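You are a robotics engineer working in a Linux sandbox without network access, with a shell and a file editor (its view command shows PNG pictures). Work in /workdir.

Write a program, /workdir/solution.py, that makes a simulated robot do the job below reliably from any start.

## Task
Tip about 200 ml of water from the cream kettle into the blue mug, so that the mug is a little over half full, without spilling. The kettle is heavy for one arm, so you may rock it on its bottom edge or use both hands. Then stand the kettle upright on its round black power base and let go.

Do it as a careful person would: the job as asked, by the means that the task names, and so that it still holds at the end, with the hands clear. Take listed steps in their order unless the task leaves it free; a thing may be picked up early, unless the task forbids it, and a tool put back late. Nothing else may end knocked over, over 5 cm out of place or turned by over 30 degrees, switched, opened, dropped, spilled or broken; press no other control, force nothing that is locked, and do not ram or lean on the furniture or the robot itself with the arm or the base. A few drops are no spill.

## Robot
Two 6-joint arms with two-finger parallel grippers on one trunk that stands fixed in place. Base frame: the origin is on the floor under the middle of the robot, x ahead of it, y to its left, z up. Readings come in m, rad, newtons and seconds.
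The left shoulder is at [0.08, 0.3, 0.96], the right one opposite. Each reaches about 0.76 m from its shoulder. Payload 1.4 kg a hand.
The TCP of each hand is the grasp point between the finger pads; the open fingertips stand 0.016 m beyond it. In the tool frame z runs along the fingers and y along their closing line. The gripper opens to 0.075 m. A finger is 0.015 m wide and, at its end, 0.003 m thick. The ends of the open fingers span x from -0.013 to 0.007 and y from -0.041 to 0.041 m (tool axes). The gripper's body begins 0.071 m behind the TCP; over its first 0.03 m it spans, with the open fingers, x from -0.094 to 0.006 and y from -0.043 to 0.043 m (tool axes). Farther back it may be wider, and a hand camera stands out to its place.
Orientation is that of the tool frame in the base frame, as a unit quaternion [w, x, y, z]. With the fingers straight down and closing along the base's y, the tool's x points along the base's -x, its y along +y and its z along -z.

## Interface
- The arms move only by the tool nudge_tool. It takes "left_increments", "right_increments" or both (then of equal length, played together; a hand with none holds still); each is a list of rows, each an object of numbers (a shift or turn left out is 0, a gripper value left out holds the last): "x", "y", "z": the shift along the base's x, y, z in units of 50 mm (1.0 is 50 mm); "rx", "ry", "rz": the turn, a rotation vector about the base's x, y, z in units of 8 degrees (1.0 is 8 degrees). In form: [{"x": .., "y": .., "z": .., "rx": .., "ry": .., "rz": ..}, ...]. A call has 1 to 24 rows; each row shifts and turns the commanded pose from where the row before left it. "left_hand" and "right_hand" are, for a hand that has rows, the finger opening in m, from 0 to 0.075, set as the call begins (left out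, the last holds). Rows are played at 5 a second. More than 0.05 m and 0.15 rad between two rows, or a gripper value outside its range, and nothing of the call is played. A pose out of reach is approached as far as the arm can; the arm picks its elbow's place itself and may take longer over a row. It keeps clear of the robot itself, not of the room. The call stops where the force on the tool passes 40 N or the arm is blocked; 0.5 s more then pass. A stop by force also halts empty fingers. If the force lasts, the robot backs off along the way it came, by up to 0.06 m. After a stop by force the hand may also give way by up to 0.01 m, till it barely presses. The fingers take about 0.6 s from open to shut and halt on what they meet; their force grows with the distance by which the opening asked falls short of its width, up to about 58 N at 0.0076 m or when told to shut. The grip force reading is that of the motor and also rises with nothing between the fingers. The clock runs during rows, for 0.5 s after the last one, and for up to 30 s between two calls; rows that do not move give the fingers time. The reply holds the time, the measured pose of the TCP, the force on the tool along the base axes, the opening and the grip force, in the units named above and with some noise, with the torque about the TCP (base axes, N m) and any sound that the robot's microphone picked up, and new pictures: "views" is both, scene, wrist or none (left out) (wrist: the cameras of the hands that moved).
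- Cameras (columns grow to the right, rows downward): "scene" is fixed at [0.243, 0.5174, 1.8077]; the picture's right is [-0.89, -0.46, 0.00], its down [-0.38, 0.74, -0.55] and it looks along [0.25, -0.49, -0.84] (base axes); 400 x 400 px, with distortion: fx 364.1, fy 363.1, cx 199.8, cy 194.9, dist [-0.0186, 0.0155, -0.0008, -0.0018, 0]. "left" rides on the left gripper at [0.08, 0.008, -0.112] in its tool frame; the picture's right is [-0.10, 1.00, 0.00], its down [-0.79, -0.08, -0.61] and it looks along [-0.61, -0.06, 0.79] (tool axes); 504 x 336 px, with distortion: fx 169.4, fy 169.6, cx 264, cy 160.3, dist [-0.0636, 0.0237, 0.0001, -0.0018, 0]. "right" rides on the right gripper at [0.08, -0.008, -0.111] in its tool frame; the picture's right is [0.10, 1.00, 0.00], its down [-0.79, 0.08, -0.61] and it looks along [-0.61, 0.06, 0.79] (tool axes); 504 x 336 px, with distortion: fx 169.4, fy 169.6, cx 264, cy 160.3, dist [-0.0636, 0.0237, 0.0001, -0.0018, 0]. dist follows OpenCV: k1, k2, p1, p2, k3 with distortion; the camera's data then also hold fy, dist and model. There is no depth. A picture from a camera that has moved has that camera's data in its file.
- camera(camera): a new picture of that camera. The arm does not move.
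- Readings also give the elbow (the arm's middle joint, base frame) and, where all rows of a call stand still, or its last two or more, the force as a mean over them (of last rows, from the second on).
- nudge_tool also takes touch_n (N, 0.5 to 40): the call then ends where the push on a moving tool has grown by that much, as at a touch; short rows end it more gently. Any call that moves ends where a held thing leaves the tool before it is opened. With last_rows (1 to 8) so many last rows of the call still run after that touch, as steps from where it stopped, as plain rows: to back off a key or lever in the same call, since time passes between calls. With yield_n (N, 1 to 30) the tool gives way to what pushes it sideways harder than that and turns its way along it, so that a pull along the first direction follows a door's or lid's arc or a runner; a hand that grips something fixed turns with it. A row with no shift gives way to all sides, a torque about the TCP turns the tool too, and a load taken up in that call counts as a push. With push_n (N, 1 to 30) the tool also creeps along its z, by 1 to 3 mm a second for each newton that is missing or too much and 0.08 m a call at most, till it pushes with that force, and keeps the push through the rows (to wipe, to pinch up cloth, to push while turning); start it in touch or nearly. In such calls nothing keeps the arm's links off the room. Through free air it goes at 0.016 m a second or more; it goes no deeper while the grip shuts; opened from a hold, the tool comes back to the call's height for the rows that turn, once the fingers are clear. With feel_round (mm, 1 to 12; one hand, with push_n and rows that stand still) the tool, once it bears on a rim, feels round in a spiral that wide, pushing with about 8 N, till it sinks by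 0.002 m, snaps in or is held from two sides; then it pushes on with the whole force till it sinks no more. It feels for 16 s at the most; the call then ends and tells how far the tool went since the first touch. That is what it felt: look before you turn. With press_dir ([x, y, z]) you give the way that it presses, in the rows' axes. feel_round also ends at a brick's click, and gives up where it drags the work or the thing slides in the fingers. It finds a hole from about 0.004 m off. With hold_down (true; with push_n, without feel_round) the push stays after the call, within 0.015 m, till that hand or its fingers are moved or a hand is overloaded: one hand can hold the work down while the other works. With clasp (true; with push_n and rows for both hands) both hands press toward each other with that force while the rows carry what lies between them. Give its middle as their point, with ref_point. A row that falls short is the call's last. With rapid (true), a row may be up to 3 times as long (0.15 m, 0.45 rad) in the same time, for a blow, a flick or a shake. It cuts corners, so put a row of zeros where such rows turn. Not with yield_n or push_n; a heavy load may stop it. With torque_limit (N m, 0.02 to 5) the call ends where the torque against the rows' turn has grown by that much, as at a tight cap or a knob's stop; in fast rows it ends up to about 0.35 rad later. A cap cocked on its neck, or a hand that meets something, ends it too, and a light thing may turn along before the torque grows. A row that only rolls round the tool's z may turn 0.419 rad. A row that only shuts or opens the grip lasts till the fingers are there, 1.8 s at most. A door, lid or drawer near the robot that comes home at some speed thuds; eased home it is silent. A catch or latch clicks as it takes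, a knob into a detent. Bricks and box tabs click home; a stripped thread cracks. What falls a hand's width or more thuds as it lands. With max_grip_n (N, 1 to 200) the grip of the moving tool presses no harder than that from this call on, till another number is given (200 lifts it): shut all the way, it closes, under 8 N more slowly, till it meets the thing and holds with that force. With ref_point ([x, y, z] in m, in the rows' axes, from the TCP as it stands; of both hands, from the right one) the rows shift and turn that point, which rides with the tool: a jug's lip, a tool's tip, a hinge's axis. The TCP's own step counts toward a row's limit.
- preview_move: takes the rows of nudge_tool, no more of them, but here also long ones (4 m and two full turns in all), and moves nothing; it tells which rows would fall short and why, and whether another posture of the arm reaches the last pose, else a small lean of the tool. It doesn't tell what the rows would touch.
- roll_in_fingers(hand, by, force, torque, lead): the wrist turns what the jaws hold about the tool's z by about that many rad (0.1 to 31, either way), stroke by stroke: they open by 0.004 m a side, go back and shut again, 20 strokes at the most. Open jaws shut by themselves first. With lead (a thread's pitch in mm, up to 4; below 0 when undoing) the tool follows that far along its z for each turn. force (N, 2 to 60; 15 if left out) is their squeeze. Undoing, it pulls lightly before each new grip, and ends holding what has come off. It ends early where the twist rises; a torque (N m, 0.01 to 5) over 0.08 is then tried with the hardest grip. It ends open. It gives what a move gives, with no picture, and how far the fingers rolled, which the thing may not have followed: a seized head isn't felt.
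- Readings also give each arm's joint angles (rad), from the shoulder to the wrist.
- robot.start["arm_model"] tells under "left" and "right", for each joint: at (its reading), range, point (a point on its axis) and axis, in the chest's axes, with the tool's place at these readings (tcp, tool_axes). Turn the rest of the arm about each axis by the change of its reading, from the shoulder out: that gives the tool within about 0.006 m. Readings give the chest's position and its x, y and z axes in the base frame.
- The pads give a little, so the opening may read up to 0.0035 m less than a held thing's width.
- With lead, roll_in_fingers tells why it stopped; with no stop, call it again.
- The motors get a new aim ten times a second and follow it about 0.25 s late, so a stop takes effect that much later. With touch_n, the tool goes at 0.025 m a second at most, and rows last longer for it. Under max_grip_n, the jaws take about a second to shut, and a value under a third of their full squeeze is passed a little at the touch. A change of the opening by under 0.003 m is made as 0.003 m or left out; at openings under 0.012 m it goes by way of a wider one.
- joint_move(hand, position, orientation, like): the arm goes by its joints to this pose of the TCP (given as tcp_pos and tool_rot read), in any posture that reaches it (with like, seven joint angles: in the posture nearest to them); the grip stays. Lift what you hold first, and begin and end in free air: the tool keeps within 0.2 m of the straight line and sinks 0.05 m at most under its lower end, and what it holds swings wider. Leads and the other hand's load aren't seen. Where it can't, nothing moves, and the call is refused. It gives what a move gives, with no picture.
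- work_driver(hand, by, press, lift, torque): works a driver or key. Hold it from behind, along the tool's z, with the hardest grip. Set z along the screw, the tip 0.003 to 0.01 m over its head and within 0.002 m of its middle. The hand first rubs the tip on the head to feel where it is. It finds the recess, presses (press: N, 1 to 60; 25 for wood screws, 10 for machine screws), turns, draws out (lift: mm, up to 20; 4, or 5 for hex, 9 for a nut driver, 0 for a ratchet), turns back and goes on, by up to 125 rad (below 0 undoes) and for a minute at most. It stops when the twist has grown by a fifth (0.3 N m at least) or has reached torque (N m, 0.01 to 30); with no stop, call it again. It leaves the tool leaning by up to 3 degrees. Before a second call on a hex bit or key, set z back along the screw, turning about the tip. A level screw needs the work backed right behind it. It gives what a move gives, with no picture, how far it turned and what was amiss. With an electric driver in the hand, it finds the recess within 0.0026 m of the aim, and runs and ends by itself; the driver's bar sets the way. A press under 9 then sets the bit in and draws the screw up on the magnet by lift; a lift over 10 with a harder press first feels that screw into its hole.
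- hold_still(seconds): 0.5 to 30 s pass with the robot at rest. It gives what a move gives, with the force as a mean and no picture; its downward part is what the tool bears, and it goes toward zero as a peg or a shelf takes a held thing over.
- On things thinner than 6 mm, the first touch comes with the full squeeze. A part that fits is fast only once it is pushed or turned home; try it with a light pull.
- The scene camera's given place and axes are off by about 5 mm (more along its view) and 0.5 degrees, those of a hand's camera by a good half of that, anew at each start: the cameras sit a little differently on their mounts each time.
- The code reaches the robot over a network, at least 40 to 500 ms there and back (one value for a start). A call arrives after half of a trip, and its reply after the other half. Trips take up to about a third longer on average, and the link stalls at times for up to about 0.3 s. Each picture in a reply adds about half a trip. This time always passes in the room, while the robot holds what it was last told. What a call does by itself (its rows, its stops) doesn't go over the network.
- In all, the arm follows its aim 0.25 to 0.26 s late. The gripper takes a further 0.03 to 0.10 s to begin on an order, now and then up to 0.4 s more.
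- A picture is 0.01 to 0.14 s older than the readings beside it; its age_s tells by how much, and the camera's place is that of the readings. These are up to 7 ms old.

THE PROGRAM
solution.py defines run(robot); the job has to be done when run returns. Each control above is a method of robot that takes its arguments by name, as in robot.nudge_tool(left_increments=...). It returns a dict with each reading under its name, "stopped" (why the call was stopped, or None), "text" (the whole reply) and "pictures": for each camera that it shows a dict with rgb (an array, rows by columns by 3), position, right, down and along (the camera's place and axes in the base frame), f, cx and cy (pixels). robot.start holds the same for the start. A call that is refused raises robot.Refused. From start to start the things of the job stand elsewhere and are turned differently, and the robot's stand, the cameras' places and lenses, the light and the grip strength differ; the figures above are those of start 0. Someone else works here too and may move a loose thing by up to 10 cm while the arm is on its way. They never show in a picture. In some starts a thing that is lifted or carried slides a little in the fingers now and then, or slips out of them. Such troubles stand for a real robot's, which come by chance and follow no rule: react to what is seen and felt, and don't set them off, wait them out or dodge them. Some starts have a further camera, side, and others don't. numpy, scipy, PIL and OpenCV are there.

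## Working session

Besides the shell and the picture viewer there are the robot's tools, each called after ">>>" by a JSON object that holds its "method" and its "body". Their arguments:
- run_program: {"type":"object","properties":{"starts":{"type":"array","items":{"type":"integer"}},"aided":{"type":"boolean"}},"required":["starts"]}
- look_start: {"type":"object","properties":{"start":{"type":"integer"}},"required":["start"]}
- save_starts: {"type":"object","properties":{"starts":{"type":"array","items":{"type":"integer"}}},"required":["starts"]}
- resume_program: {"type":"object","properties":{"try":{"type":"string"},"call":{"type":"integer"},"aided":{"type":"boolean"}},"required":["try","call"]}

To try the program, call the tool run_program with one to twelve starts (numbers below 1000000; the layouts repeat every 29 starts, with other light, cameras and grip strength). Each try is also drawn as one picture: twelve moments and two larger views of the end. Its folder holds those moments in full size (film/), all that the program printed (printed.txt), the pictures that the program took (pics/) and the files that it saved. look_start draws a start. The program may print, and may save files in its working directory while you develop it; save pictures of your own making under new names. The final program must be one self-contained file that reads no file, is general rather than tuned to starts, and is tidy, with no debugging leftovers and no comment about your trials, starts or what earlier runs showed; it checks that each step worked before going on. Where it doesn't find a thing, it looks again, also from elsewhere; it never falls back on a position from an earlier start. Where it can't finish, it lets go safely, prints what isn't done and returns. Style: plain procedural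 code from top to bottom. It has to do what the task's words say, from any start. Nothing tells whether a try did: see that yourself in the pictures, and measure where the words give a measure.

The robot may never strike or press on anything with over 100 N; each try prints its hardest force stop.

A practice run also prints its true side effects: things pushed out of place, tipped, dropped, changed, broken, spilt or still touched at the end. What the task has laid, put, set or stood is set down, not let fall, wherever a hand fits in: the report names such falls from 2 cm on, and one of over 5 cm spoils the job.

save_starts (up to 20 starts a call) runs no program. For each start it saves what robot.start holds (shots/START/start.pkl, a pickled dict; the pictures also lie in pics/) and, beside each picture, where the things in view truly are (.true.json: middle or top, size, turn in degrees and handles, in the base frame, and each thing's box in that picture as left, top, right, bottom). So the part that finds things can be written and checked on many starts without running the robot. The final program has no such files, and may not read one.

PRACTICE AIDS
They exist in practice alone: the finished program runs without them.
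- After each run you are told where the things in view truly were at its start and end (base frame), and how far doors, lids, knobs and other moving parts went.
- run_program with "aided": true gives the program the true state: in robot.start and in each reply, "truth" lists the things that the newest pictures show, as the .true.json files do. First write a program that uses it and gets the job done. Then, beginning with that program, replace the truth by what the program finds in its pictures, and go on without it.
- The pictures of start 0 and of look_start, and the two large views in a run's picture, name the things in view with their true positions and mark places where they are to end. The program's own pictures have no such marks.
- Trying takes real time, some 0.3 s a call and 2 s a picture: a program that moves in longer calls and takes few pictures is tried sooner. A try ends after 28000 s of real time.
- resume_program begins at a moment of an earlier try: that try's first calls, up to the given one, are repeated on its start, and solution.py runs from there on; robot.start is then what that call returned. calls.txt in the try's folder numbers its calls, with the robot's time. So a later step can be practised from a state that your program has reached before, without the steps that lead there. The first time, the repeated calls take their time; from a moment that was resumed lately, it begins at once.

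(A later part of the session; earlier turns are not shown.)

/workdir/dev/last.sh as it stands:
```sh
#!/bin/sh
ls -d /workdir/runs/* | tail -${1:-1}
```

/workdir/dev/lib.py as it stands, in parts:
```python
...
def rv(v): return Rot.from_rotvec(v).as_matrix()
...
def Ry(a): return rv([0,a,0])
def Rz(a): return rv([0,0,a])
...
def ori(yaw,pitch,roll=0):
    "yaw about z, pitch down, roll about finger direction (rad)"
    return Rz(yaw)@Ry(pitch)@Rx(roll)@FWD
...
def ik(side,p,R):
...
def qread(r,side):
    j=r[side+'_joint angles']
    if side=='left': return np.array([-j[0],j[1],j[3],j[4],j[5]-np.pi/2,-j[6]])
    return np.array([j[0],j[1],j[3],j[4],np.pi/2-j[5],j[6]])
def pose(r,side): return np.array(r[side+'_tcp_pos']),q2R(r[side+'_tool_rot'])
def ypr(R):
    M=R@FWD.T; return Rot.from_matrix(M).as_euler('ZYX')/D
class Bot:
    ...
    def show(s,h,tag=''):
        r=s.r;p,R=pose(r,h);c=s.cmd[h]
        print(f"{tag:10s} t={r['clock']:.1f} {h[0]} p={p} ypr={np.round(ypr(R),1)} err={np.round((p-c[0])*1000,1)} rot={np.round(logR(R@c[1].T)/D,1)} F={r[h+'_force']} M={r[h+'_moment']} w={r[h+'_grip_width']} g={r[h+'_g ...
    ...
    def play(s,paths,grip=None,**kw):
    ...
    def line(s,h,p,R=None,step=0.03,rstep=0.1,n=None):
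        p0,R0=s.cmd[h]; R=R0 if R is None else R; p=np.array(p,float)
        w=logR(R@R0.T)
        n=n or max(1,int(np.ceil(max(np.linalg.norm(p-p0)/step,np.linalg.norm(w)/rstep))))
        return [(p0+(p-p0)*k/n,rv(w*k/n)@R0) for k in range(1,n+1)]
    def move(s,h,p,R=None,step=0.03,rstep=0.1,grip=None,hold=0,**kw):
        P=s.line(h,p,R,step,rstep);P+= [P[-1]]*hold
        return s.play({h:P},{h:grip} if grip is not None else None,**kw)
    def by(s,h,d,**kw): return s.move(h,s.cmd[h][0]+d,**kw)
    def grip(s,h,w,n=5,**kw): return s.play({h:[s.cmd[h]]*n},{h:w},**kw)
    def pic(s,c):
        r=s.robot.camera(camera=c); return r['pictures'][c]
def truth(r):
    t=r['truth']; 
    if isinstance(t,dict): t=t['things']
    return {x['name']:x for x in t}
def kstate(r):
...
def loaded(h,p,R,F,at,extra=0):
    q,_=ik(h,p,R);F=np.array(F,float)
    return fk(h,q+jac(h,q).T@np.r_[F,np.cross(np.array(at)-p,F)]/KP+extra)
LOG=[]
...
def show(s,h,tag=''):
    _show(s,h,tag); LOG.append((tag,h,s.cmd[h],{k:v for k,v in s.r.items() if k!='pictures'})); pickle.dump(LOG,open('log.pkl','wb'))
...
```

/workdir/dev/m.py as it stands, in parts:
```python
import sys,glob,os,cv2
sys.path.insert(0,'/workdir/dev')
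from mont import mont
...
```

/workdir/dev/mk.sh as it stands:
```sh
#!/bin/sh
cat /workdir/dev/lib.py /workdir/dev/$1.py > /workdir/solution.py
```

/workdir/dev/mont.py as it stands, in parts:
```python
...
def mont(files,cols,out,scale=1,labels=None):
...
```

>>> {"method": "resume_program", "body": {"try": "004_start23", "call": 24, "aided": true}}

```text
start 23: the program ran to its end; ended at 33 s after 2 calls; force stops 0; side effects: kettle is still touched; picture: runs/008_start23/film.png
truly, at the start (base frame, m): kettle middle [0.76, -0.063, 0.974], turned -90.0 degrees; mug middle [0.434, -0.008, 0.907], turned -174.0 degrees; kettle base middle [0.76, -0.032, 0.871], turned -90.0 degrees; ukulele a string middle [0.394, -0.377, 0.929], slid to -0.0 (shut 0.0, open 0.003); ukulele e string middle [0.405, -0.377, 0.929], slid to -0.0 (shut 0.0, open 0.003); ukulele a peg middle [0.362, -0.577, 0.898], turned to 0.0 degrees (shut -180.0, open 180.0); ukulele c string middle [0.417, -0.378, 0.929], slid to -0.0 (shut 0.0, open 0.003); ukulele g string middle [0.428, -0.378, 0.929], slid to -0.0 (shut 0.0, open 0.003); ukulele e peg middle [0.36, -0.613, 0.898], turned to 0.0 degrees (shut -180.0, open 180.0); ukulele g peg middle [0.446, -0.58, 0.898], turned to -0.0 degrees (shut -180.0, open 180.0); ukulele middle [0.41, -0.391, 0.894], turned 178.0 degrees; foam windscreen middle [0.54, -0.58, 0.889]; hand microphone middle [0.39, -0.779, 0.884], turned 95.0 degrees; bench tuner power key middle [0.564, -0.346, 0.882], slid to -0.0 (shut 0.0, open 0.002); bench tuner middle [0.56, -0.3, 0.87], turned -90.0 degrees; cleaning sponge middle [0.56, 0.03, 0.875]
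truly, at the end (base frame, m): kettle middle [0.765, -0.067, 0.983], turned -90.0 degrees; mug middle [0.434, -0.008, 0.907], turned -174.0 degrees; kettle base middle [0.76, -0.032, 0.871], turned -90.0 degrees; kettle lid middle [0.779, -0.036, 1.082], turned to -0.0 degrees (shut 0.0, open 82.0); kettle switch middle [0.66, -0.092, 0.921], turned to 0.0 degrees (shut 0.0, open 14.0); metronome middle [0.678, -0.28, 0.965], turned -90.0 degrees; mug middle [0.91, -0.2, 0.907], turned -30.0 degrees; metronome rod middle [0.641, -0.28, 0.99], turned to -0.0 degrees (shut -30.0, open 30.0); metronome run knob middle [0.622, -0.25, 0.896], turned to 0.0 degrees (shut 0.0, open 90.0); metronome tempo knob middle [0.622, -0.31, 0.896], turned to 135.0 degrees (shut 0.0, open 270.0); bench tuner middle [0.56, -0.3, 0.87], turned -90.0 degrees; bench tuner power key middle [0.564, -0.346, 0.882], slid to -0.0 (shut 0.0, open 0.002); cleaning sponge middle [0.56, 0.03, 0.875]; parts scale pan middle [0.74, -0.46, 0.887], slid to 0.0 (shut 0.0, open 0.002); parts scale middle [0.71, -0.46, 0.871], turned -90.0 degrees; string packet middle [0.915, -0.34, 1.328], turned -89.0 degrees
truly, parts that move: ukulele a string slides from 0 (shut) to 3 (open) mm: -0 at the start, -0 to -0 on the way, -0 at the end; ukulele e string slides from 0 (shut) to 3 (open) mm: -0 at the start, -0 to -0 on the way, -0 at the end; ukulele a peg turns from -180 (shut) to 180 (open) degrees: 0 at the start, 0 to 0 on the way, 0 at the end; ukulele c string slides from 0 (shut) to 3 (open) mm: -0 at the start, -0 to -0 on the way, -0 at the end; ukulele g string slides from 0 (shut) to 3 (open) mm: -0 at the start, -0 to -0 on the way, -0 at the end; ukulele e peg turns from -180 (shut) to 180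 (open) degrees: 0 at the start, 0 to 0 on the way, 0 at the end; ukulele g peg turns from -180 (shut) to 180 (open) degrees: -0 at the start, -0 to -0 on the way, -0 at the end; bench tuner power key slides from 0 (shut) to 2 (open) mm: -0 at the start, -0 to -0 on the way, -0 at the end
zero       t=30.8 r p=[ 0.7722 -0.1565  1.0328] ypr=[ 3.1 11.9 -4.3] err=[ -2.8   0.5 -87.2] rot=[-4.9 11.6  0.5] F=[-10.2, -1.8, -9.9] M=[-0.41, -0.62, -0.03] w=0.0227 g=59.6 q=[ 14.   62.9  30.4   8.8 -10.6  -2.1] 
   K c=[0.767, -0.066, 0.983] yaw=-90.0 tilt=7 z=[0.873, 1.093] h=[0.768, -0.159, 1.001] B=[0.76, -0.032] lid=-0.0 switch=0.0 
STOP stopped in row 4 (right hand): the arm was blocked; the commanded pose is now the measured one
up         t=32.6 r p=[ 0.7706 -0.1561  1.0293] ypr=[ 3.1 12.6 -4.7] err=[0. 0. 0.] rot=[0. 0. 0.] F=[-3.0, -1.5, -2.2] M=[0.15, -0.6, 0.17] w=0.0227 g=58.8 q=[ 14.   62.6  31.4   8.8 -10.7  -2.2] STOPPED
   K c=[0.765, -0.067, 0.983] yaw=-90.0 tilt=7 z=[0.873, 1.093] h=[0.767, -0.16, 1.001] B=[0.76, -0.032] lid=-0.0 switch=-0.0
```

```bash
cd /workdir; R=$(dev/last.sh); head -c 1500 $R/printed.txt; sed -n 20,30p runs/004_start23/calls.txt
```

```text
zero       t=30.8 r p=[ 0.7722 -0.1565  1.0328] ypr=[ 3.1 11.9 -4.3] err=[ -2.8   0.5 -87.2] rot=[-4.9 11.6  0.5] F=[-10.2, -1.8, -9.9] M=[-0.41, -0.62, -0.03] w=0.0227 g=59.6 q=[ 14.   62.9  30.4   8.8 -10.6  -2.1] 
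   K c=[0.767, -0.066, 0.983] yaw=-90.0 tilt=7 z=[0.873, 1.093] h=[0.768, -0.159, 1.001] B=[0.76, -0.032] lid=-0.0 switch=0.0 
STOP stopped in row 4 (right hand): the arm was blocked; the commanded pose is now the measured one
up         t=32.6 r p=[ 0.7706 -0.1561  1.0293] ypr=[ 3.1 12.6 -4.7] err=[0. 0. 0.] rot=[0. 0. 0.] F=[-3.0, -1.5, -2.2] M=[0.15, -0.6, 0.17] w=0.0227 g=58.8 q=[ 14.   62.6  31.4   8.8 -10.7  -2.2] STOPPED
   K c=[0.765, -0.067, 0.983] yaw=-90.0 tilt=7 z=[0.873, 1.093] h=[0.767, -0.16, 1.001] B=[0.76, -0.032] lid=-0.0 switch=-0.0 
20 22.9 s camera
21 23.0 s camera
22 24.6 s nudge_tool
23 26.2 s nudge_tool
24 27.8 s nudge_tool
25 27.9 s camera
26 28.0 s camera
27 28.1 s camera
28 31.7 s hold_still
```

```bash
cd /workdir; cat > dev/e3.py <<'E'
def run(robot):
    b=Bot(robot); h='right'
    b.cmd[h]=(np.array([0.775,-0.157,1.02]),ori(3*D,0))
    p,R=pose(b.r,h); com=np.array([0.767,-0.033,0.95])
    for i,f in enumerate(np.arange(0.6,27,0.6)):
        P=b.line(h,*loaded(h,p+[0,0,0.005],R,[0,0,f],com),n=1)
        b.play({h:P})
        z=truth(b.r)['kettle']['foot_top_z'][0]
        if i%3==2 or b.r['stopped']: b.show(h,f'f={f:.1f}');kstate(b.r)
        if z>0.89 or b.r['stopped']: break
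    b.pic('side'); b.pic('right')
    r=robot.hold_still(seconds=5); b.r=r; b.show(h,'hold');kstate(r)
E
dev/mk.sh e3
```

```text
(no output)
```

>>> {"method": "resume_program", "body": {"try": "004_start23", "call": 6, "aided": true}}

```text
start 23: the program ran to its end; ended at 26 s after 12 calls; force stops 0; side effects: kettle is still touched; picture: runs/009_start23/film.png
truly, at the start (base frame, m): kettle middle [0.76, -0.063, 0.974], turned -90.0 degrees; mug middle [0.434, -0.008, 0.907], turned -174.0 degrees; kettle base middle [0.76, -0.032, 0.871], turned -90.0 degrees; ukulele a string middle [0.394, -0.377, 0.929], slid to -0.0 (shut 0.0, open 0.003); ukulele e string middle [0.405, -0.377, 0.929], slid to -0.0 (shut 0.0, open 0.003); ukulele a peg middle [0.362, -0.577, 0.898], turned to 0.0 degrees (shut -180.0, open 180.0); ukulele c string middle [0.417, -0.378, 0.929], slid to -0.0 (shut 0.0, open 0.003); ukulele g string middle [0.428, -0.378, 0.929], slid to -0.0 (shut 0.0, open 0.003); ukulele e peg middle [0.36, -0.613, 0.898], turned to 0.0 degrees (shut -180.0, open 180.0); ukulele g peg middle [0.446, -0.58, 0.898], turned to -0.0 degrees (shut -180.0, open 180.0); ukulele middle [0.41, -0.391, 0.894], turned 178.0 degrees; foam windscreen middle [0.54, -0.58, 0.889]; hand microphone middle [0.39, -0.779, 0.884], turned 95.0 degrees; bench tuner power key middle [0.564, -0.346, 0.882], slid to -0.0 (shut 0.0, open 0.002); bench tuner middle [0.56, -0.3, 0.87], turned -90.0 degrees; cleaning sponge middle [0.56, 0.03, 0.875]
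truly, at the end (base frame, m): kettle middle [0.767, -0.062, 0.975], turned -88.0 degrees; mug middle [0.434, -0.008, 0.907], turned -174.0 degrees; kettle base middle [0.76, -0.032, 0.871], turned -90.0 degrees; kettle lid middle [0.768, -0.034, 1.075], turned to -0.0 degrees (shut 0.0, open 82.0); kettle switch middle [0.671, -0.089, 0.9], turned to 0.0 degrees (shut 0.0, open 14.0); mug middle [0.91, -0.2, 0.907], turned -30.0 degrees; metronome middle [0.678, -0.28, 0.965], turned -90.0 degrees; metronome rod middle [0.641, -0.28, 0.99], turned to -0.0 degrees (shut -30.0, open 30.0); metronome run knob middle [0.622, -0.25, 0.896], turned to 0.0 degrees (shut 0.0, open 90.0); metronome tempo knob middle [0.622, -0.31, 0.896], turned to 135.0 degrees (shut 0.0, open 270.0); bench tuner middle [0.56, -0.3, 0.87], turned -90.0 degrees; cleaning sponge middle [0.56, 0.03, 0.875]; bench tuner power key middle [0.564, -0.346, 0.882], slid to -0.0 (shut 0.0, open 0.002); parts scale pan middle [0.74, -0.46, 0.887], slid to 0.0 (shut 0.0, open 0.002); parts scale middle [0.71, -0.46, 0.871], turned -90.0 degrees; ukulele middle [0.41, -0.391, 0.894], turned 178.0 degrees
truly, parts that move: ukulele a string slides from 0 (shut) to 3 (open) mm: -0 at the start, -0 to -0 on the way, -0 at the end; ukulele e string slides from 0 (shut) to 3 (open) mm: -0 at the start, -0 to -0 on the way, -0 at the end; ukulele a peg turns from -180 (shut) to 180 (open) degrees: 0 at the start, 0 to 0 on the way, 0 at the end; ukulele c string slides from 0 (shut) to 3 (open) mm: -0 at the start, -0 to -0 on the way, -0 at the end; ukulele g string slides from 0 (shut) to 3 (open) mm: -0 at the start, -0 to -0 on the way, -0 at the end; ukulele e peg turns from -180 (shut) to 180 (open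) degrees: 0 at the start, 0 to 0 on the way, 0 at the end; ukulele g peg turns from -180 (shut) to 180 (open) degrees: -0 at the start, -0 to -0 on the way, -0 at the end; bench tuner power key slides from 0 (shut) to 2 (open) mm: -0 at the start, -0 to -0 on the way, -0 at the end
f=1.8      t=14.8 r p=[ 0.771  -0.1538  1.021 ] ypr=[ 4.2  3.  -3.4] err=[ -1.2   0.9 -23.6] rot=[-2.6  3.8  0.5] F=[1.6, -0.3, -2.4] M=[-0.14, -0.69, 0.01] w=0.0225 g=59.2 q=[ 14.   56.4  53.9 -17.2  -9.8  -2.8] 
   K c=[0.767, -0.063, 0.975] yaw=-88.0 tilt=1 z=[0.876, 1.073] h=[0.77, -0.156, 0.99] B=[0.76, -0.032] lid=-0.0 switch=0.0 
f=3.6      t=17.3 r p=[ 0.7708 -0.1542  1.0219] ypr=[ 4.2  3.4 -3.2] err=[ -1.1  -0.4 -43.9] rot=[-4.2  6.5  0.4] F=[-8.4, -2.1, -7.7] M=[-0.31, -0.77, 0.08] w=0.0225 g=58.7 q=[ 14.   56.3  53.5 -16.5  -9.8  -2.6] 
   K c=[0.767, -0.063, 0.975] yaw=-88.0 tilt=1 z=[0.876, 1.073] h=[0.77, -0.156, 0.99] B=[0.76, -0.032] lid=-0.0 switch=0.0 
STOP stopped in row 1 (right hand): the arm was blocked; the commanded pose is now the measured one
f=5.4      t=20.1 r p=[ 0.7706 -0.1535  1.0188] ypr=[ 4.3  3.9 -3.5] err=[0. 0. 0.] rot=[0. 0. 0.] F=[-1.8, -1.1, -0.5] M=[-0.04, -0.46, 0.22] w=0.0225 g=58.8 q=[ 14.1  56.5  53.4 -16.   -9.8  -2.9] STOPPED
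   K c=[0.767, -0.062, 0.975] yaw=-88.0 tilt=1 z=[0.876, 1.073] h=[0.77, -0.156, 0.99] B=[0.76, -0.032] lid=-0.0 switch=0.0 
hold       t=26.0 r p=[ 0.7707 -0.1534  1.0187] ypr=[ 4.3  3.8 -3.4] err=[ 0.1  0.1 -0.1] rot=[ 0.1 -0.1 -0.1] F=[0.2, -0.1, -0.7] M=[-0.06, -0.53, 0.04] w=0.0225 g=59.1 q=[ 14.1  56.5  53.4 -16.   -9.7  -2.8] 
   K c=[0.767, -0.062, 0.975] yaw=-88.0 tilt=1 z=[0.876, 1.073] h=[0.77, -0.156, 0.99] B=[0.76, -0.032] lid=-0.0 switch=0.0
```

```bash
cd /workdir; R=$(dev/last.sh); head -c 2500 $R/printed.txt
```

```text
f=1.8      t=14.8 r p=[ 0.771  -0.1538  1.021 ] ypr=[ 4.2  3.  -3.4] err=[ -1.2   0.9 -23.6] rot=[-2.6  3.8  0.5] F=[1.6, -0.3, -2.4] M=[-0.14, -0.69, 0.01] w=0.0225 g=59.2 q=[ 14.   56.4  53.9 -17.2  -9.8  -2.8] 
   K c=[0.767, -0.063, 0.975] yaw=-88.0 tilt=1 z=[0.876, 1.073] h=[0.77, -0.156, 0.99] B=[0.76, -0.032] lid=-0.0 switch=0.0 
f=3.6      t=17.3 r p=[ 0.7708 -0.1542  1.0219] ypr=[ 4.2  3.4 -3.2] err=[ -1.1  -0.4 -43.9] rot=[-4.2  6.5  0.4] F=[-8.4, -2.1, -7.7] M=[-0.31, -0.77, 0.08] w=0.0225 g=58.7 q=[ 14.   56.3  53.5 -16.5  -9.8  -2.6] 
   K c=[0.767, -0.063, 0.975] yaw=-88.0 tilt=1 z=[0.876, 1.073] h=[0.77, -0.156, 0.99] B=[0.76, -0.032] lid=-0.0 switch=0.0 
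STOP stopped in row 1 (right hand): the arm was blocked; the commanded pose is now the measured one
f=5.4      t=20.1 r p=[ 0.7706 -0.1535  1.0188] ypr=[ 4.3  3.9 -3.5] err=[0. 0. 0.] rot=[0. 0. 0.] F=[-1.8, -1.1, -0.5] M=[-0.04, -0.46, 0.22] w=0.0225 g=58.8 q=[ 14.1  56.5  53.4 -16.   -9.8  -2.9] STOPPED
   K c=[0.767, -0.062, 0.975] yaw=-88.0 tilt=1 z=[0.876, 1.073] h=[0.77, -0.156, 0.99] B=[0.76, -0.032] lid=-0.0 switch=0.0 
hold       t=26.0 r p=[ 0.7707 -0.1534  1.0187] ypr=[ 4.3  3.8 -3.4] err=[ 0.1  0.1 -0.1] rot=[ 0.1 -0.1 -0.1] F=[0.2, -0.1, -0.7] M=[-0.06, -0.53, 0.04] w=0.0225 g=59.1 q=[ 14.1  56.5  53.4 -16.   -9.7  -2.8] 
   K c=[0.767, -0.062, 0.975] yaw=-88.0 tilt=1 z=[0.876, 1.073] h=[0.77, -0.156, 0.99] B=[0.76, -0.032] lid=-0.0 switch=0.0 
```

```bash
cd /workdir; cat >> dev/lib.py <<'E'
def kpose(r):
    "true axis foot point and orientation from the aid (rough)"
    T=truth(r);k=T['kettle'];return k
def dq(b,h):
    return (ik(h,*b.cmd[h])[0]-qread(b.r,h))
def brief(b,h,tag=''):
    r=b.r;p,R=pose(r,h);c=b.cmd[h];T=truth(r) if 'truth' in r else {}
    LOG.append((tag,h,c,{k:v for k,v in r.items() if k!='pictures'})); pickle.dump(LOG,open('log.pkl','wb'))
    f=lambda v,n=1:'['+' '.join(f'{x:.{n}f}' for x in v)+']'
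    s=f"{tag:7s} {h[0]} p={f(p,3)} ypr={f(ypr(R),0)} lag={f((c[0]-p)*1000,0)} dq={f(dq(b,h)/D)} F={f(r[h+'_force'],0)} M={f(r[h+'_moment'])} w={r[h+'_grip_width']*1000:.1f}"
    k=T.get('kettle')
    if k: s+=f" | K{f(k['centre'],3)} y{k['yaw']:.0f} t{k['tilt']} z{k['foot_top_z'][0]}"
    k=T.get('kettle base')
    if k: s+=f" B{f(k['centre'],3)} y{k['yaw']:.0f}"
    k=T.get('kettle lid')
    if k and abs(k['now'])>0.5: s+=f" lid{k['now']}"
    print(s+(' STOP' if r['stopped'] else ''))
E
cat > dev/e4.py <<'E'
def run(robot):
    b=Bot(robot); h='right'
    T=truth(robot.start); H=np.array(T['kettle']['handles'][0]); H[2]=0.985
    C=np.array(T['kettle base']['centre']);C[2]=0.876
    b.move(h,[0.40,-0.30,1.15],ori(0,45*D))
    b.move(h,[0.55,-0.17,1.10],ori(0,10*D))
    b.move(h,H+[-0.06,-0.003,0],ori(0,10*D),grip=0.04)
    b.move(h,H+[0.005,-0.002,0],step=0.01,views='wrist'); brief(b,h)
    b.grip(h,0.0,n=6,views='both'); brief(b,h)
    p,R=b.cmd[h]
    for a in (-5,-10,-15,-20,-10,0,5):
        b.move(h,C+Rz(a*D)@(p-C),Rz(a*D)@R,step=0.005); brief(b,h,f'turn{a}')
    b.move(h,p,R,step=0.005)
    for k in range(7):
        b.by(h,[-0.01,-0.002,0],step=0.005); brief(b,h,'drag')
    b.pic('side')
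E
dev/mk.sh e4
```

```text
(no output)
```

>>> {"method": "run_program", "body": {"starts": [23], "aided": true}}

```text
start 23: the program ran to its end; ended at 29 s after 21 calls; force stops 0; side effects: kettle is still touched; picture: runs/010_start23/film.png
truly, at the start (base frame, m): kettle middle [0.76, -0.063, 0.974], turned -90.0 degrees; mug middle [0.434, -0.008, 0.907], turned -174.0 degrees; kettle base middle [0.76, -0.032, 0.871], turned -90.0 degrees; ukulele a string middle [0.394, -0.377, 0.929], slid to -0.0 (shut 0.0, open 0.003); ukulele e string middle [0.405, -0.377, 0.929], slid to -0.0 (shut 0.0, open 0.003); ukulele a peg middle [0.362, -0.577, 0.898], turned to 0.0 degrees (shut -180.0, open 180.0); ukulele c string middle [0.417, -0.378, 0.929], slid to -0.0 (shut 0.0, open 0.003); ukulele g string middle [0.428, -0.378, 0.929], slid to -0.0 (shut 0.0, open 0.003); ukulele e peg middle [0.36, -0.613, 0.898], turned to 0.0 degrees (shut -180.0, open 180.0); ukulele g peg middle [0.446, -0.58, 0.898], turned to -0.0 degrees (shut -180.0, open 180.0); ukulele middle [0.41, -0.391, 0.894], turned 178.0 degrees; foam windscreen middle [0.54, -0.58, 0.889]; hand microphone middle [0.39, -0.779, 0.884], turned 95.0 degrees; bench tuner power key middle [0.564, -0.346, 0.882], slid to -0.0 (shut 0.0, open 0.002); bench tuner middle [0.56, -0.3, 0.87], turned -90.0 degrees; cleaning sponge middle [0.56, 0.03, 0.875]
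truly, at the end (base frame, m): kettle middle [0.728, -0.095, 0.976], turned -110.0 degrees; mug middle [0.434, -0.008, 0.907], turned -174.0 degrees; kettle base middle [0.745, -0.058, 0.872], turned -109.0 degrees; metronome middle [0.678, -0.28, 0.965], turned -90.0 degrees; metronome rod middle [0.641, -0.28, 0.99], turned to -0.0 degrees (shut -30.0, open 30.0); metronome run knob middle [0.622, -0.25, 0.896], turned to 0.0 degrees (shut 0.0, open 90.0); kettle lid middle [0.734, -0.072, 1.078], turned to -0.0 degrees (shut 0.0, open 82.0); kettle switch middle [0.632, -0.082, 0.897], turned to 0.0 degrees (shut 0.0, open 14.0); metronome tempo knob middle [0.622, -0.31, 0.896], turned to 135.0 degrees (shut 0.0, open 270.0); mug middle [0.91, -0.2, 0.907], turned -30.0 degrees; bench tuner middle [0.56, -0.3, 0.87], turned -90.0 degrees; bench tuner power key middle [0.564, -0.346, 0.882], slid to -0.0 (shut 0.0, open 0.002); cleaning sponge middle [0.56, 0.03, 0.875]; parts scale pan middle [0.74, -0.46, 0.887], slid to 0.0 (shut 0.0, open 0.002); parts scale middle [0.71, -0.46, 0.871], turned -90.0 degrees; ukulele middle [0.41, -0.391, 0.894], turned 178.0 degrees
truly, parts that move: ukulele a string slides from 0 (shut) to 3 (open) mm: -0 at the start, -0 to -0 on the way, -0 at the end; ukulele e string slides from 0 (shut) to 3 (open) mm: -0 at the start, -0 to -0 on the way, -0 at the end; ukulele a peg turns from -180 (shut) to 180 (open) degrees: 0 at the start, 0 to 0 on the way, 0 at the end; ukulele c string slides from 0 (shut) to 3 (open) mm: -0 at the start, -0 to -0 on the way, -0 at the end; ukulele g string slides from 0 (shut) to 3 (open) mm: -0 at the start, -0 to -0 on the way, -0 at the end; ukulele e peg turns from -180 (shut) to 180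 (open) degrees: 0 at the start, 0 to 0 on the way, 0 at the end; ukulele g peg turns from -180 (shut) to 180 (open) degrees: -0 at the start, -0 to -0 on the way, -0 at the end; bench tuner power key slides from 0 (shut) to 2 (open) mm: -0 at the start, -0 to -0 on the way, -0 at the end
4] ypr=[-9 8 -1] lag=[-3 0 -9] dq=[0.3 0.0 0.2 2.0 -1.2 2.3] F=[16 4 1] M=[-0.3 0.5 0.1] w=21.8 | K[0.758 -0.069 0.974] y-99 t1 z0.875 B[0.760 -0.032 0.872] y-90
turn-15 r p=[0.736 -0.157 0.993] ypr=[-14 8 -1] lag=[-4 1 -8] dq=[0.3 -0.1 0.2 2.1 -1.2 2.1] F=[11 2 2] M=[-0.3 0.3 -0.1] w=21.8 | K[0.756 -0.068 0.975] y-104 t1 z0.875 B[0.760 -0.032 0.872] y-90
turn-20 r p=[0.725 -0.153 0.992] ypr=[-19 8 -1] lag=[-4 0 -7] dq=[0.2 -0.1 0.1 2.4 -0.9 2.2] F=[1 -0 -0] M=[-0.3 0.1 0.2] w=21.8 | K[0.754 -0.067 0.974] y-109 t1 z0.875 B[0.760 -0.032 0.871] y-90
turn-10 r p=[0.740 -0.159 0.993] ypr=[-11 9 -2] lag=[3 1 -8] dq=[-0.4 0.9 -0.9 1.0 1.4 1.8] F=[-3 -0 1] M=[-0.4 -0.3 0.0] w=21.8 | K[0.754 -0.067 0.974] y-101 t0 z0.876 B[0.760 -0.032 0.871] y-90
turn0   r p=[0.761 -0.162 0.993] ypr=[-1 9 -2] lag=[4 3 -8] dq=[-0.2 1.7 -1.7 0.6 1.0 2.0] F=[-10 -2 -1] M=[-0.4 0.1 -0.2] w=21.8 | K[0.758 -0.069 0.974] y-91 t0 z0.876 B[0.760 -0.032 0.871] y-90
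turn5   r p=[0.773 -0.160 0.994] ypr=[4 9 -2] lag=[3 2 -9] dq=[-0.2 1.5 -1.4 0.5 0.8 2.2] F=[-6 -2 -0] M=[-0.4 -0.4 0.1] w=21.8 | K[0.762 -0.069 0.974] y-85 t0 z0.876 B[0.760 -0.032 0.871] y-90
drag    r p=[0.760 -0.162 0.994] ypr=[-0 8 -0] lag=[-5 1 -9] dq=[0.1 -0.6 0.9 2.3 0.0 1.1] F=[20 5 0] M=[-0.3 0.1 -0.4] w=21.8 | K[0.758 -0.072 0.975] y-90 t2 z0.873 B[0.760 -0.033 0.872] y-91
drag    r p=[0.751 -0.165 0.994] ypr=[-0 7 -0] lag=[-6 2 -9] dq=[0.1 -0.7 0.7 2.6 0.5 0.9] F=[16 4 0] M=[-0.3 0.1 -0.3] w=21.8 | K[0.752 -0.075 0.976] y-93 t3 z0.872 B[0.759 -0.035 0.872] y-93
drag    r p=[0.741 -0.169 0.993] ypr=[-1 8 -0] lag=[-6 4 -8] dq=[0.2 -0.7 0.9 2.4 0.7 0.9] F=[15 4 0] M=[-0.2 0.2 -0.3] w=21.8 | K[0.748 -0.079 0.976] y-96 t3 z0.872 B[0.757 -0.040 0.872] y-96
drag    r p=[0.731 -0.172 0.993] ypr=[-1 8 -0] lag=[-6 5 -8] dq=[0.3 -0.7 0.8 2.4 0.9 0.8] F=[15 4 -1] M=[-0.2 0.3 -0.4] w=21.6 | K[0.743 -0.083 0.976] y-100 t3 z0.871 B[0.755 -0.044 0.872] y-99
drag    r p=[0.722 -0.174 0.992] ypr=[-1 8 -0] lag=[-7 5 -7] dq=[0.3 -0.9 1.2 1.9 0.9 0.8] F=[12 3 0] M=[-0.2 0.1 -0.4] w=21.6 | K[0.738 -0.087 0.976] y-102 t3 z0.871 B[0.750 -0.048 0.872] y-102
drag    r p=[0.713 -0.176 0.992] ypr=[-1 8 -0] lag=[-8 5 -7] dq=[0.4 -0.9 1.3 1.9 0.9 0.7] F=[11 3 -1] M=[-0.2 0.1 -0.5] w=21.6 | K[0.733 -0.090 0.976] y-106 t3 z0.871 B[0.748 -0.052 0.872] y-105
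drag    r p=[0.702 -0.179 0.992] ypr=[-1 8 -0] lag=[-7 6 -7] dq=[0.4 -0.8 1.1 1.7 0.9 0.6] F=[11 2 0] M=[-0.2 0.1 -0.4] w=21.4 | K[0.728 -0.095 0.976] y-110 t3 z0.871 B[0.745 -0.058 0.872] y-109
```

```bash
cd /workdir; R=$(dev/last.sh); head -c 1200 $R/printed.txt
```

```text
        r p=[0.764 -0.158 0.993] ypr=[-0 9 1] lag=[1 -1 -8] dq=[-0.1 1.0 -0.9 0.8 0.2 -0.5] F=[-13 -2 -1] M=[0.1 -0.1 -0.1] w=39.9 | K[0.760 -0.063 0.974] y-90 t0 z0.876 B[0.760 -0.032 0.871] y-90
        r p=[0.763 -0.158 0.993] ypr=[-0 9 -2] lag=[2 -1 -8] dq=[-0.3 1.0 -0.7 0.4 0.3 1.8] F=[-8 -1 -1] M=[-0.5 0.1 -0.2] w=21.8 | K[0.760 -0.065 0.974] y-90 t0 z0.875 B[0.760 -0.032 0.872] y-90
turn-5  r p=[0.756 -0.159 0.994] ypr=[-4 8 -1] lag=[-2 -0 -9] dq=[0.0 0.1 0.4 1.2 -0.5 1.9] F=[16 5 2] M=[-0.4 0.5 0.1] w=21.8 | K[0.761 -0.069 0.974] y-94 t1 z0.875 B[0.760 -0.032 0.872] y-90
turn-10 r p=[0.746 -0.158 0.994] ypr=[-9 8 -1] lag=[-3 0 -9] dq=[0.3 0.0 0.2 2.0 -1.2 2.3] F=[16 4 1] M=[-0.3 0.5 0.1] w=21.8 | K[0.758 -0.069 0.974] y-99 t1 z0.875 B[0.760 -0.032 0.872] y-90
turn-15 r p=[0.736 -0.157 0.993] ypr=[-14 8 -1] lag=[-4 1 -8] dq=[0.3 -0.1 0.2 2.1 -1.2 2.1] F=[11 2 2] M=[-0.3 0.3 -0.1] w=21.8 | K[0.756 -0.068 0.975] y-104 t1 z0.875 B[0.760 -0.032 0.872] y-90
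turn-20 r p=[0.725 -0.153 0.992] ypr=[-19 8 -1] lag=[-4 0 -7] dq=[0.2 -0.1 0.1 2.4 -0.9 2.2] F=[1 -0 -0] M=[-0.3 0.1 0.2] w=21.8 | K[0.754 -0.067 0.974] y-109 t1 z0.875 B[0.760 -0.032 0.871] y-90
turn-10 r p=[0.740 -0.159 0.99
```

```bash
cd /workdir; cat > dev/e5.py <<'E'
def run(robot):
    b=Bot(robot); h='right'
    b.cmd[h]=(np.array([0.765,-0.159,0.985]),ori(0,10*D))
    p,R=pose(b.r,h); C=np.array([0.76,-0.034,0.876])
    p=C+Rz(12*D)@(p-C); R=Rz(12*D)@R
    b.move(h,p,R,step=0.005); brief(b,h)
    u=Rz(12*D)@[0,1,0]; ax=np.cross([0,0,1],u); piv=C+0.076*u
    for a in range(3,70,3):
        Q=rv(ax*a*D); pt=piv+Q@(p-piv); Rt=Q@R
        Rt=Ry(-min(a,30)/30*12*D)@Rt
        f=max(0,5*(1-a/35))
        if ik(h,pt,Rt)[1]<0.001: print('reach');break
        b.move(h,*loaded(h,pt,Rt,[0,0,f],pt),step=0.008,views='scene' if a%9==0 else 'none'); brief(b,h,f'a{a}')
        if a%9==0: b.pic('side')
        if b.r['stopped']: break
E
dev/mk.sh e5; head -8 runs/010_start23/calls.txt
```

```text
1 2.4 s nudge_tool
2 4.4 s nudge_tool
3 6.4 s nudge_tool
4 8.3 s nudge_tool
5 10.4 s nudge_tool
6 11.7 s nudge_tool
7 13.0 s nudge_tool
8 14.2 s nudge_tool
```

>>> {"method": "resume_program", "body": {"try": "010_start23", "call": 5, "aided": true}}

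```text
start 23: the program ran to its end; ended at 24 s after 14 calls; force stops 0; side effects: kettle is still touched; picture: runs/011_start23/film.png
truly, at the start (base frame, m): kettle middle [0.76, -0.063, 0.974], turned -90.0 degrees; mug middle [0.434, -0.008, 0.907], turned -174.0 degrees; kettle base middle [0.76, -0.032, 0.871], turned -90.0 degrees; ukulele a string middle [0.394, -0.377, 0.929], slid to -0.0 (shut 0.0, open 0.003); ukulele e string middle [0.405, -0.377, 0.929], slid to -0.0 (shut 0.0, open 0.003); ukulele a peg middle [0.362, -0.577, 0.898], turned to 0.0 degrees (shut -180.0, open 180.0); ukulele c string middle [0.417, -0.378, 0.929], slid to -0.0 (shut 0.0, open 0.003); ukulele g string middle [0.428, -0.378, 0.929], slid to -0.0 (shut 0.0, open 0.003); ukulele e peg middle [0.36, -0.613, 0.898], turned to 0.0 degrees (shut -180.0, open 180.0); ukulele g peg middle [0.446, -0.58, 0.898], turned to -0.0 degrees (shut -180.0, open 180.0); ukulele middle [0.41, -0.391, 0.894], turned 178.0 degrees; foam windscreen middle [0.54, -0.58, 0.889]; hand microphone middle [0.39, -0.779, 0.884], turned 95.0 degrees; bench tuner power key middle [0.564, -0.346, 0.882], slid to -0.0 (shut 0.0, open 0.002); bench tuner middle [0.56, -0.3, 0.87], turned -90.0 degrees; cleaning sponge middle [0.56, 0.03, 0.875]
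truly, at the end (base frame, m): kettle middle [0.746, -0.007, 1.013], turned -74.0 degrees; mug middle [0.434, -0.008, 0.907], turned -174.0 degrees; kettle base middle [0.76, -0.032, 0.871], turned -90.0 degrees; kettle switch middle [0.679, -0.092, 0.95], turned to -0.0 degrees (shut 0.0, open 14.0); kettle lid middle [0.716, 0.062, 1.086], turned to -0.0 degrees (shut 0.0, open 82.0); mug middle [0.91, -0.2, 0.907], turned -30.0 degrees; metronome rod middle [0.641, -0.28, 0.99], turned to -0.0 degrees (shut -30.0, open 30.0); metronome middle [0.678, -0.28, 0.965], turned -90.0 degrees; metronome run knob middle [0.622, -0.25, 0.896], turned to 0.0 degrees (shut 0.0, open 90.0); cleaning sponge middle [0.56, 0.03, 0.875]; metronome tempo knob middle [0.622, -0.31, 0.896], turned to 135.0 degrees (shut 0.0, open 270.0); string packet middle [0.915, -0.21, 1.336], turned -92.0 degrees; bench tuner middle [0.56, -0.3, 0.87], turned -90.0 degrees; bench tuner power key middle [0.564, -0.346, 0.882], slid to -0.0 (shut 0.0, open 0.002); string packet middle [0.915, -0.34, 1.328], turned -89.0 degrees; parts scale pan middle [0.74, -0.46, 0.887], slid to 0.0 (shut 0.0, open 0.002)
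truly, parts that move: ukulele a string slides from 0 (shut) to 3 (open) mm: -0 at the start, -0 to -0 on the way, -0 at the end; ukulele e string slides from 0 (shut) to 3 (open) mm: -0 at the start, -0 to -0 on the way, -0 at the end; ukulele a peg turns from -180 (shut) to 180 (open) degrees: 0 at the start, 0 to 0 on the way, 0 at the end; ukulele c string slides from 0 (shut) to 3 (open) mm: -0 at the start, -0 to -0 on the way, -0 at the end; ukulele g string slides from 0 (shut) to 3 (open) mm: -0 at the start, -0 to -0 on the way, -0 at the end; ukulele e peg turns from -180 (shut) to 180 (open) degrees: 0 at the start, 0 to 0 on the way, 0 at the end; ukulele g peg turns from -180 (shut) to 180 (open) degrees: -0 at the start, -0 to -0 on the way, -0 at the end; bench tuner power key slides from 0 (shut) to 2 (open) mm: -0 at the start, -0 to -0 on the way, -0 at the end
        r p=[0.787 -0.157 0.994] ypr=[11 9 -3] lag=[2 2 -1] dq=[-0.1 1.2 -1.9 0.6 1.0 0.8] F=[-14 -2 -2] M=[-0.2 -0.2 -0.2] w=21.8 | K[0.765 -0.068 0.974] y-79 t0 z0.876 B[0.760 -0.032 0.871] y-90
a3      r p=[0.786 -0.153 0.997] ypr=[11 9 -3] lag=[2 5 58] dq=[0.5 -2.3 -2.2 -2.7 -0.4 -1.7] F=[-8 -3 -8] M=[0.3 -0.3 0.1] w=21.8 | K[0.765 -0.068 0.974] y-79 t0 z0.876 B[0.760 -0.032 0.871] y-90
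a6      r p=[0.786 -0.151 1.002] ypr=[11 9 -5] lag=[1 8 59] dq=[0.9 -2.4 -1.7 -3.4 -0.6 -3.1] F=[-8 -4 -6] M=[0.6 0.1 0.2] w=21.8 | K[0.764 -0.065 0.976] y-79 t1 z0.876 B[0.760 -0.032 0.871] y-90
a9      r p=[0.784 -0.145 1.010] ypr=[10 8 -8] lag=[0 10 55] dq=[1.2 -2.0 -1.4 -3.9 -0.8 -4.0] F=[4 -2 -3] M=[0.7 0.4 0.3] w=21.8 | K[0.763 -0.061 0.981] y-79 t4 z0.875 B[0.760 -0.032 0.871] y-90
a12     r p=[0.782 -0.138 1.022] ypr=[9 7 -11] lag=[-0 10 48] dq=[1.1 -1.8 -1.0 -4.1 -0.6 -3.8] F=[6 -1 -2] M=[0.7 0.6 0.4] w=21.8 | K[0.761 -0.054 0.986] y-78 t7 z0.873 B[0.760 -0.032 0.871] y-90
a15     r p=[0.781 -0.130 1.032] ypr=[9 5 -14] lag=[-1 10 42] dq=[1.1 -1.3 -1.2 -3.4 -0.5 -4.1] F=[15 2 0] M=[0.6 0.8 0.2] w=21.8 | K[0.759 -0.048 0.991] y-78 t11 z0.872 B[0.760 -0.032 0.871] y-90
a18     r p=[0.778 -0.117 1.045] ypr=[8 4 -19] lag=[-0 6 32] dq=[0.5 -0.9 -0.7 -3.7 0.0 -2.5] F=[-12 -4 -4] M=[0.4 0.1 0.1] w=21.8 | K[0.756 -0.038 0.998] y-77 t16 z0.871 B[0.760 -0.032 0.871] y-90
a21     r p=[0.775 -0.108 1.054] ypr=[8 2 -22] lag=[1 6 26] dq=[0.6 -0.1 -1.0 -3.5 -0.2 -2.8] F=[-10 -5 -1] M=[0.4 0.4 0.2] w=21.8 | K[0.754 -0.031 1.002] y-77 t19 z0.87 B[0.760 -0.032 0.871] y-90
a24     r p=[0.773 -0.097 1.063] ypr=[8 1 -25] lag=[1 4 19] dq=[0.5 0.0 -0.4 -3.8 -0.5 -2.4] F=[-17 -8 -2] M=[0.4 0.3 0.4] w=21.8 | K[0.751 -0.022 1.007] y-76 t23 z0.869 B[0.760 -0.032 0.871] y-90
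a27     r p=[0.771 -0.086 1.072] ypr=[8 -1 -28] lag=[1 4 12] dq=[0.4 0.4 -0.3 -3.3 -0.4 -2.4] F=[6 1 1] M=[0.3 0.5 0.4] w=21.8 | K[0.749 -0.015 1.010] y-75 t27 z0.868 B[0.760 -0.032 0.871] y-90
a30     r p=[0.769 -0.075 1.080] ypr=[7 -3 -32] lag=[1 3 6] dq=[0.3 1.3 -1.6 -1.8 -0.5 -2.3] F=[-12 -5 -0] M=[0.3 0.4 0.3] w=21.6 | K[0.746 -0.007 1.013] y-74 t30 z0.867 B[0.760 -0.032 0.871] y-90
reach
```

```bash
cd /workdir; cat >> dev/lib.py <<'E'
def project(c,P):
    P=np.asarray(P,float)-c['position'];z=P@c['along'];x=P@c['right']/z;y=P@c['down']/z
    k1,k2,p1,p2,k3=c.get('dist',[0]*5);r2=x*x+y*y;k=1+r2*(k1+r2*(k2+r2*k3))
    u=x*k+2*p1*x*y+p2*(r2+2*x*x);v=y*k+p1*(r2+2*y*y)+2*p2*x*y
    return np.stack([c['f']*u+c['cx'],c.get('fy',c['f'])*v+c['cy']],-1)
E
cat > dev/shots.py <<'E'
import pickle,json,glob,numpy as np
def load(s):
    d=pickle.load(open(f'/workdir/shots/{s}/start.pkl','rb'));T={}
    for f in glob.glob(f'/workdir/shots/{s}/pics/*.true.json'):
        for t in json.load(open(f))['things']:
            if t['name']=='mug' and t['centre'][0]>0.7: T['white mug']=t
            else: T[t['name']]=t
    return d,T
def loadpic(path):
    import cv2
    c=json.load(open(path+'.json'))
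    for k in('position','right','down','along'): c[k]=np.array(c[k])
    c['rgb']=cv2.imread(path+'.png')[...,::-1].copy();return c
def mugaxis(m):
    a=np.radians(m['yaw']);return np.array(m['centre'][:2])-0.019*np.array([np.cos(a),np.sin(a)])
E
cat > dev/map.py <<'E'
import sys; sys.path.insert(0,'/workdir/dev')
from lib import *; from shots import *; from mont import mont
out=[]
for s,z in((23,0.86),(4,0.925)):
    d,T=load(s);B=np.array(T['kettle base']['centre']);B[2]=0;Q=Rz((T['kettle base']['yaw']+90)*D)
    X,Y=np.meshgrid(np.arange(0.3,-0.55,-0.001),np.arange(0.3,-0.5,-0.001),indexing='ij')
    P=np.stack([X,Y,X*0+z],-1)@Q.T+B;c=d['pictures']['scene'];uv=project(c,P).astype(np.float32)
    im=cv2.remap(c['rgb'][...,::-1],uv[...,0],uv[...,1],cv2.INTER_CUBIC)
    for v in np.arange(-0.5,0.31,0.1):
        k=int(round((0.3-v)*1000));cv2.line(im,(0,k),(800,k),(255,255,0),1);cv2.line(im,(k,0),(k,850),(255,255,0),1)
        cv2.putText(im,f'{v:.1f}',(2,k-2),0,0.45,(0,0,255),1);cv2.putText(im,f'{v:.1f}',(k+2,40),0,0.45,(0,0,255),1)
    for t in range(29):
        _,U=load(t);b=np.array(U['kettle base']['centre'][:2]);q=Rz((U['kettle base']['yaw']+90)*D)[:2,:2]
        m=q.T@(mugaxis(U['mug'])-b); h=q.T@(np.array(U['mug']['handles'][0][:2])-b)
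        px=lambda m:(int((0.3-m[1])*1000),int((0.3-m[0])*1000))
        if z<0.9: cv2.circle(im,px(m),3,(0,255,0),-1);cv2.line(im,px(m),px(m+(h-m)*0.3),(0,255,0),1)
        if z<0.9 and 'cleaning sponge' in U: print(t,np.round(m,3),np.round(q.T@(np.array(U['cleaning sponge']['centre'][:2])-b),3),end='; ')
    out.append(im)
mont(out,2,'/workdir/view/a.png')
E
python3 dev/map.py
```

```text
0 [-0.386  0.065] [-0.199  0.062]; 1 [-0.403  0.094] [-0.2    0.062]; 2 [-0.383  0.09 ] [-0.2    0.062]; 3 [-0.433  0.095] [-0.2    0.062]; 4 [-0.307  0.076] [-0.2    0.062]; 5 [-0.336  0.039] [-0.2    0.062]; 6 [-0.391  0.056] [-0.2    0.062]; 7 [-0.353  0.09 ] [-0.199  0.062]; 8 [-0.396  0.035] [-0.199  0.062]; 9 [-0.357  0.013] [-0.2    0.062]; 11 [-0.391  0.094] [-0.2    0.062]; 12 [-0.328  0.009] [-0.2    0.062]; 13 [-0.365  0.057] [-0.2    0.062]; 15 [-0.355  0.045] [-0.2    0.062]; 16 [-0.335  0.037] [-0.2    0.062]; 19 [-0.365  0.005] [-0.2    0.062]; 21 [-0.34   0.008] [-0.2    0.062]; 22 [-0.389  0.05 ] [-0.2    0.062]; 23 [-0.307  0.026] [-0.2    0.062]; 24 [-0.305 -0.01 ] [-0.2    0.062]; 25 [-0.307  0.061] [-0.2    0.062]; 26 [-0.301  0.034] [-0.2    0.062]; 28 [-0.385  0.048] [-0.2    0.062]; 
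```

View /workdir/view/a.png

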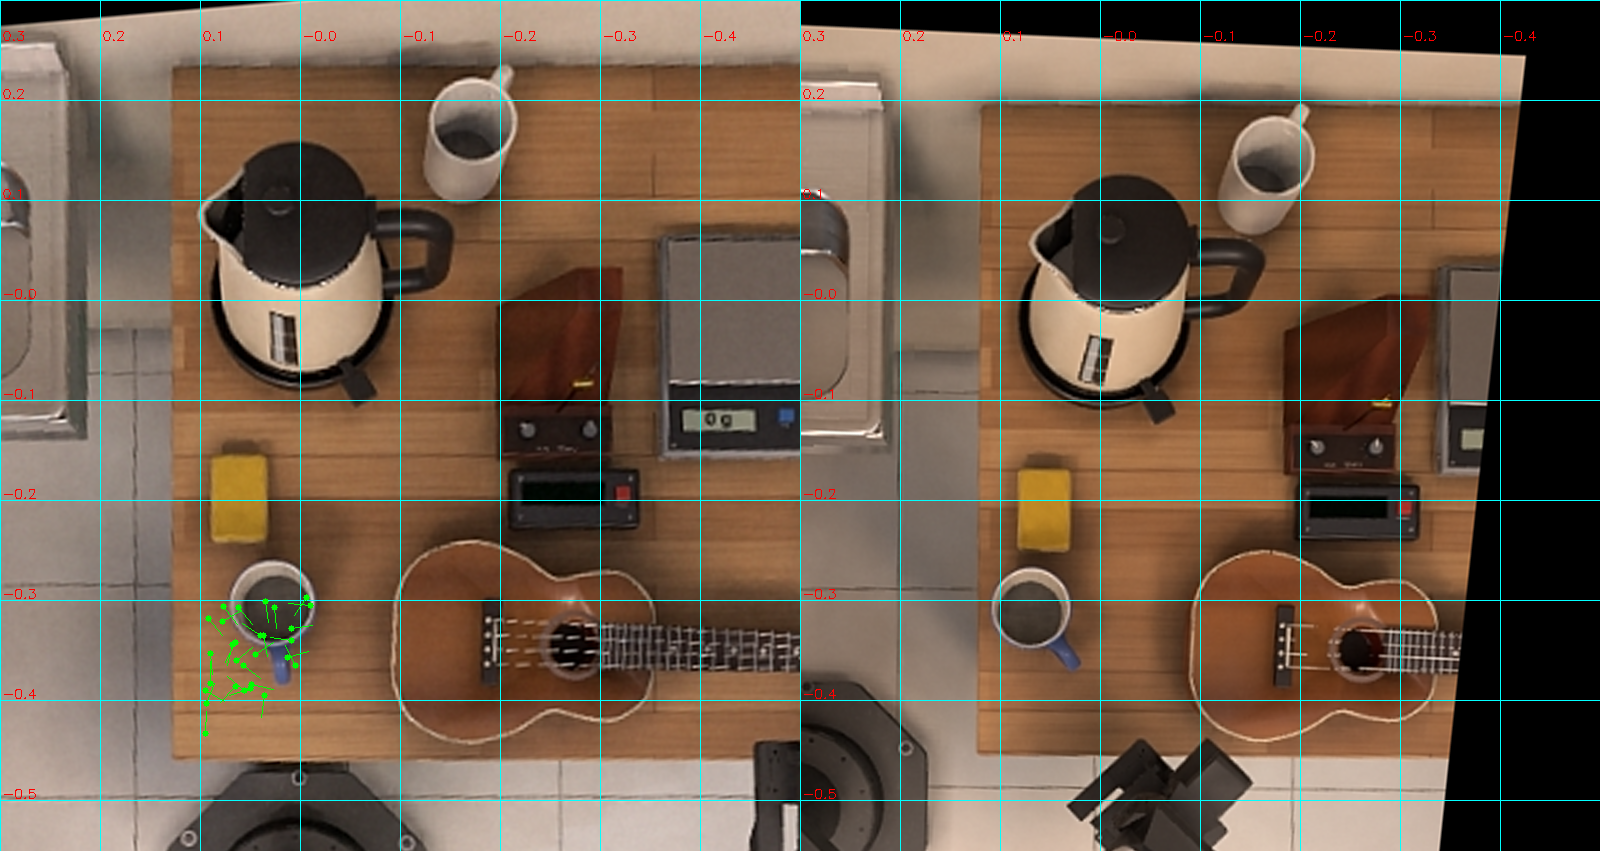

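```bash
cd /workdir; cat > dev/e6.py <<'E'
def run(robot):
    b=Bot(robot); h='left'
    T=truth(robot.start); C=np.array(T['kettle base']['centre']);C[2]=0.876
    b.by(h,[0,0,0.15])
    b.move(h,[0.45,0.25,1.15],ori(-15*D,50*D))
    b.move(h,[0.60,0.16,1.15],ori(-15*D,38*D),views='wrist');brief(b,h)
    b.move(h,[0.66,0.12,1.13],ori(-15*D,22*D),views='wrist');brief(b,h)
    b.move(h,[0.66,0.12,1.20],ori(-15*D,20*D,90*D),views='wrist');brief(b,h)
    b.move(h,[0.70,0.11,1.17],ori(-15*D,10*D,110*D),views='wrist');brief(b,h)
    b.move(h,[0.64,0.16,1.0],ori(-15*D,25*D,0*D),views='wrist');brief(b,h)
    b.move(h,[0.64,0.20,0.93],ori(-15*D,35*D,0*D),views='wrist');brief(b,h)
    b.move(h,[0.5,0.25,1.1],ori(-15*D,35*D,0*D))
    h='right'
    b.by(h,[0,0,0.15])
    b.move(h,[0.60,-0.05,1.06],ori(35*D,35*D),views='wrist');brief(b,h)
    b.move(h,[0.68,0.0,1.0],ori(30*D,20*D),views='wrist');brief(b,h)
    b.move(h,[0.68,0.02,1.1],ori(30*D,15*D),views='wrist');brief(b,h)
E
dev/mk.sh e6
```

```text
(no output)
```

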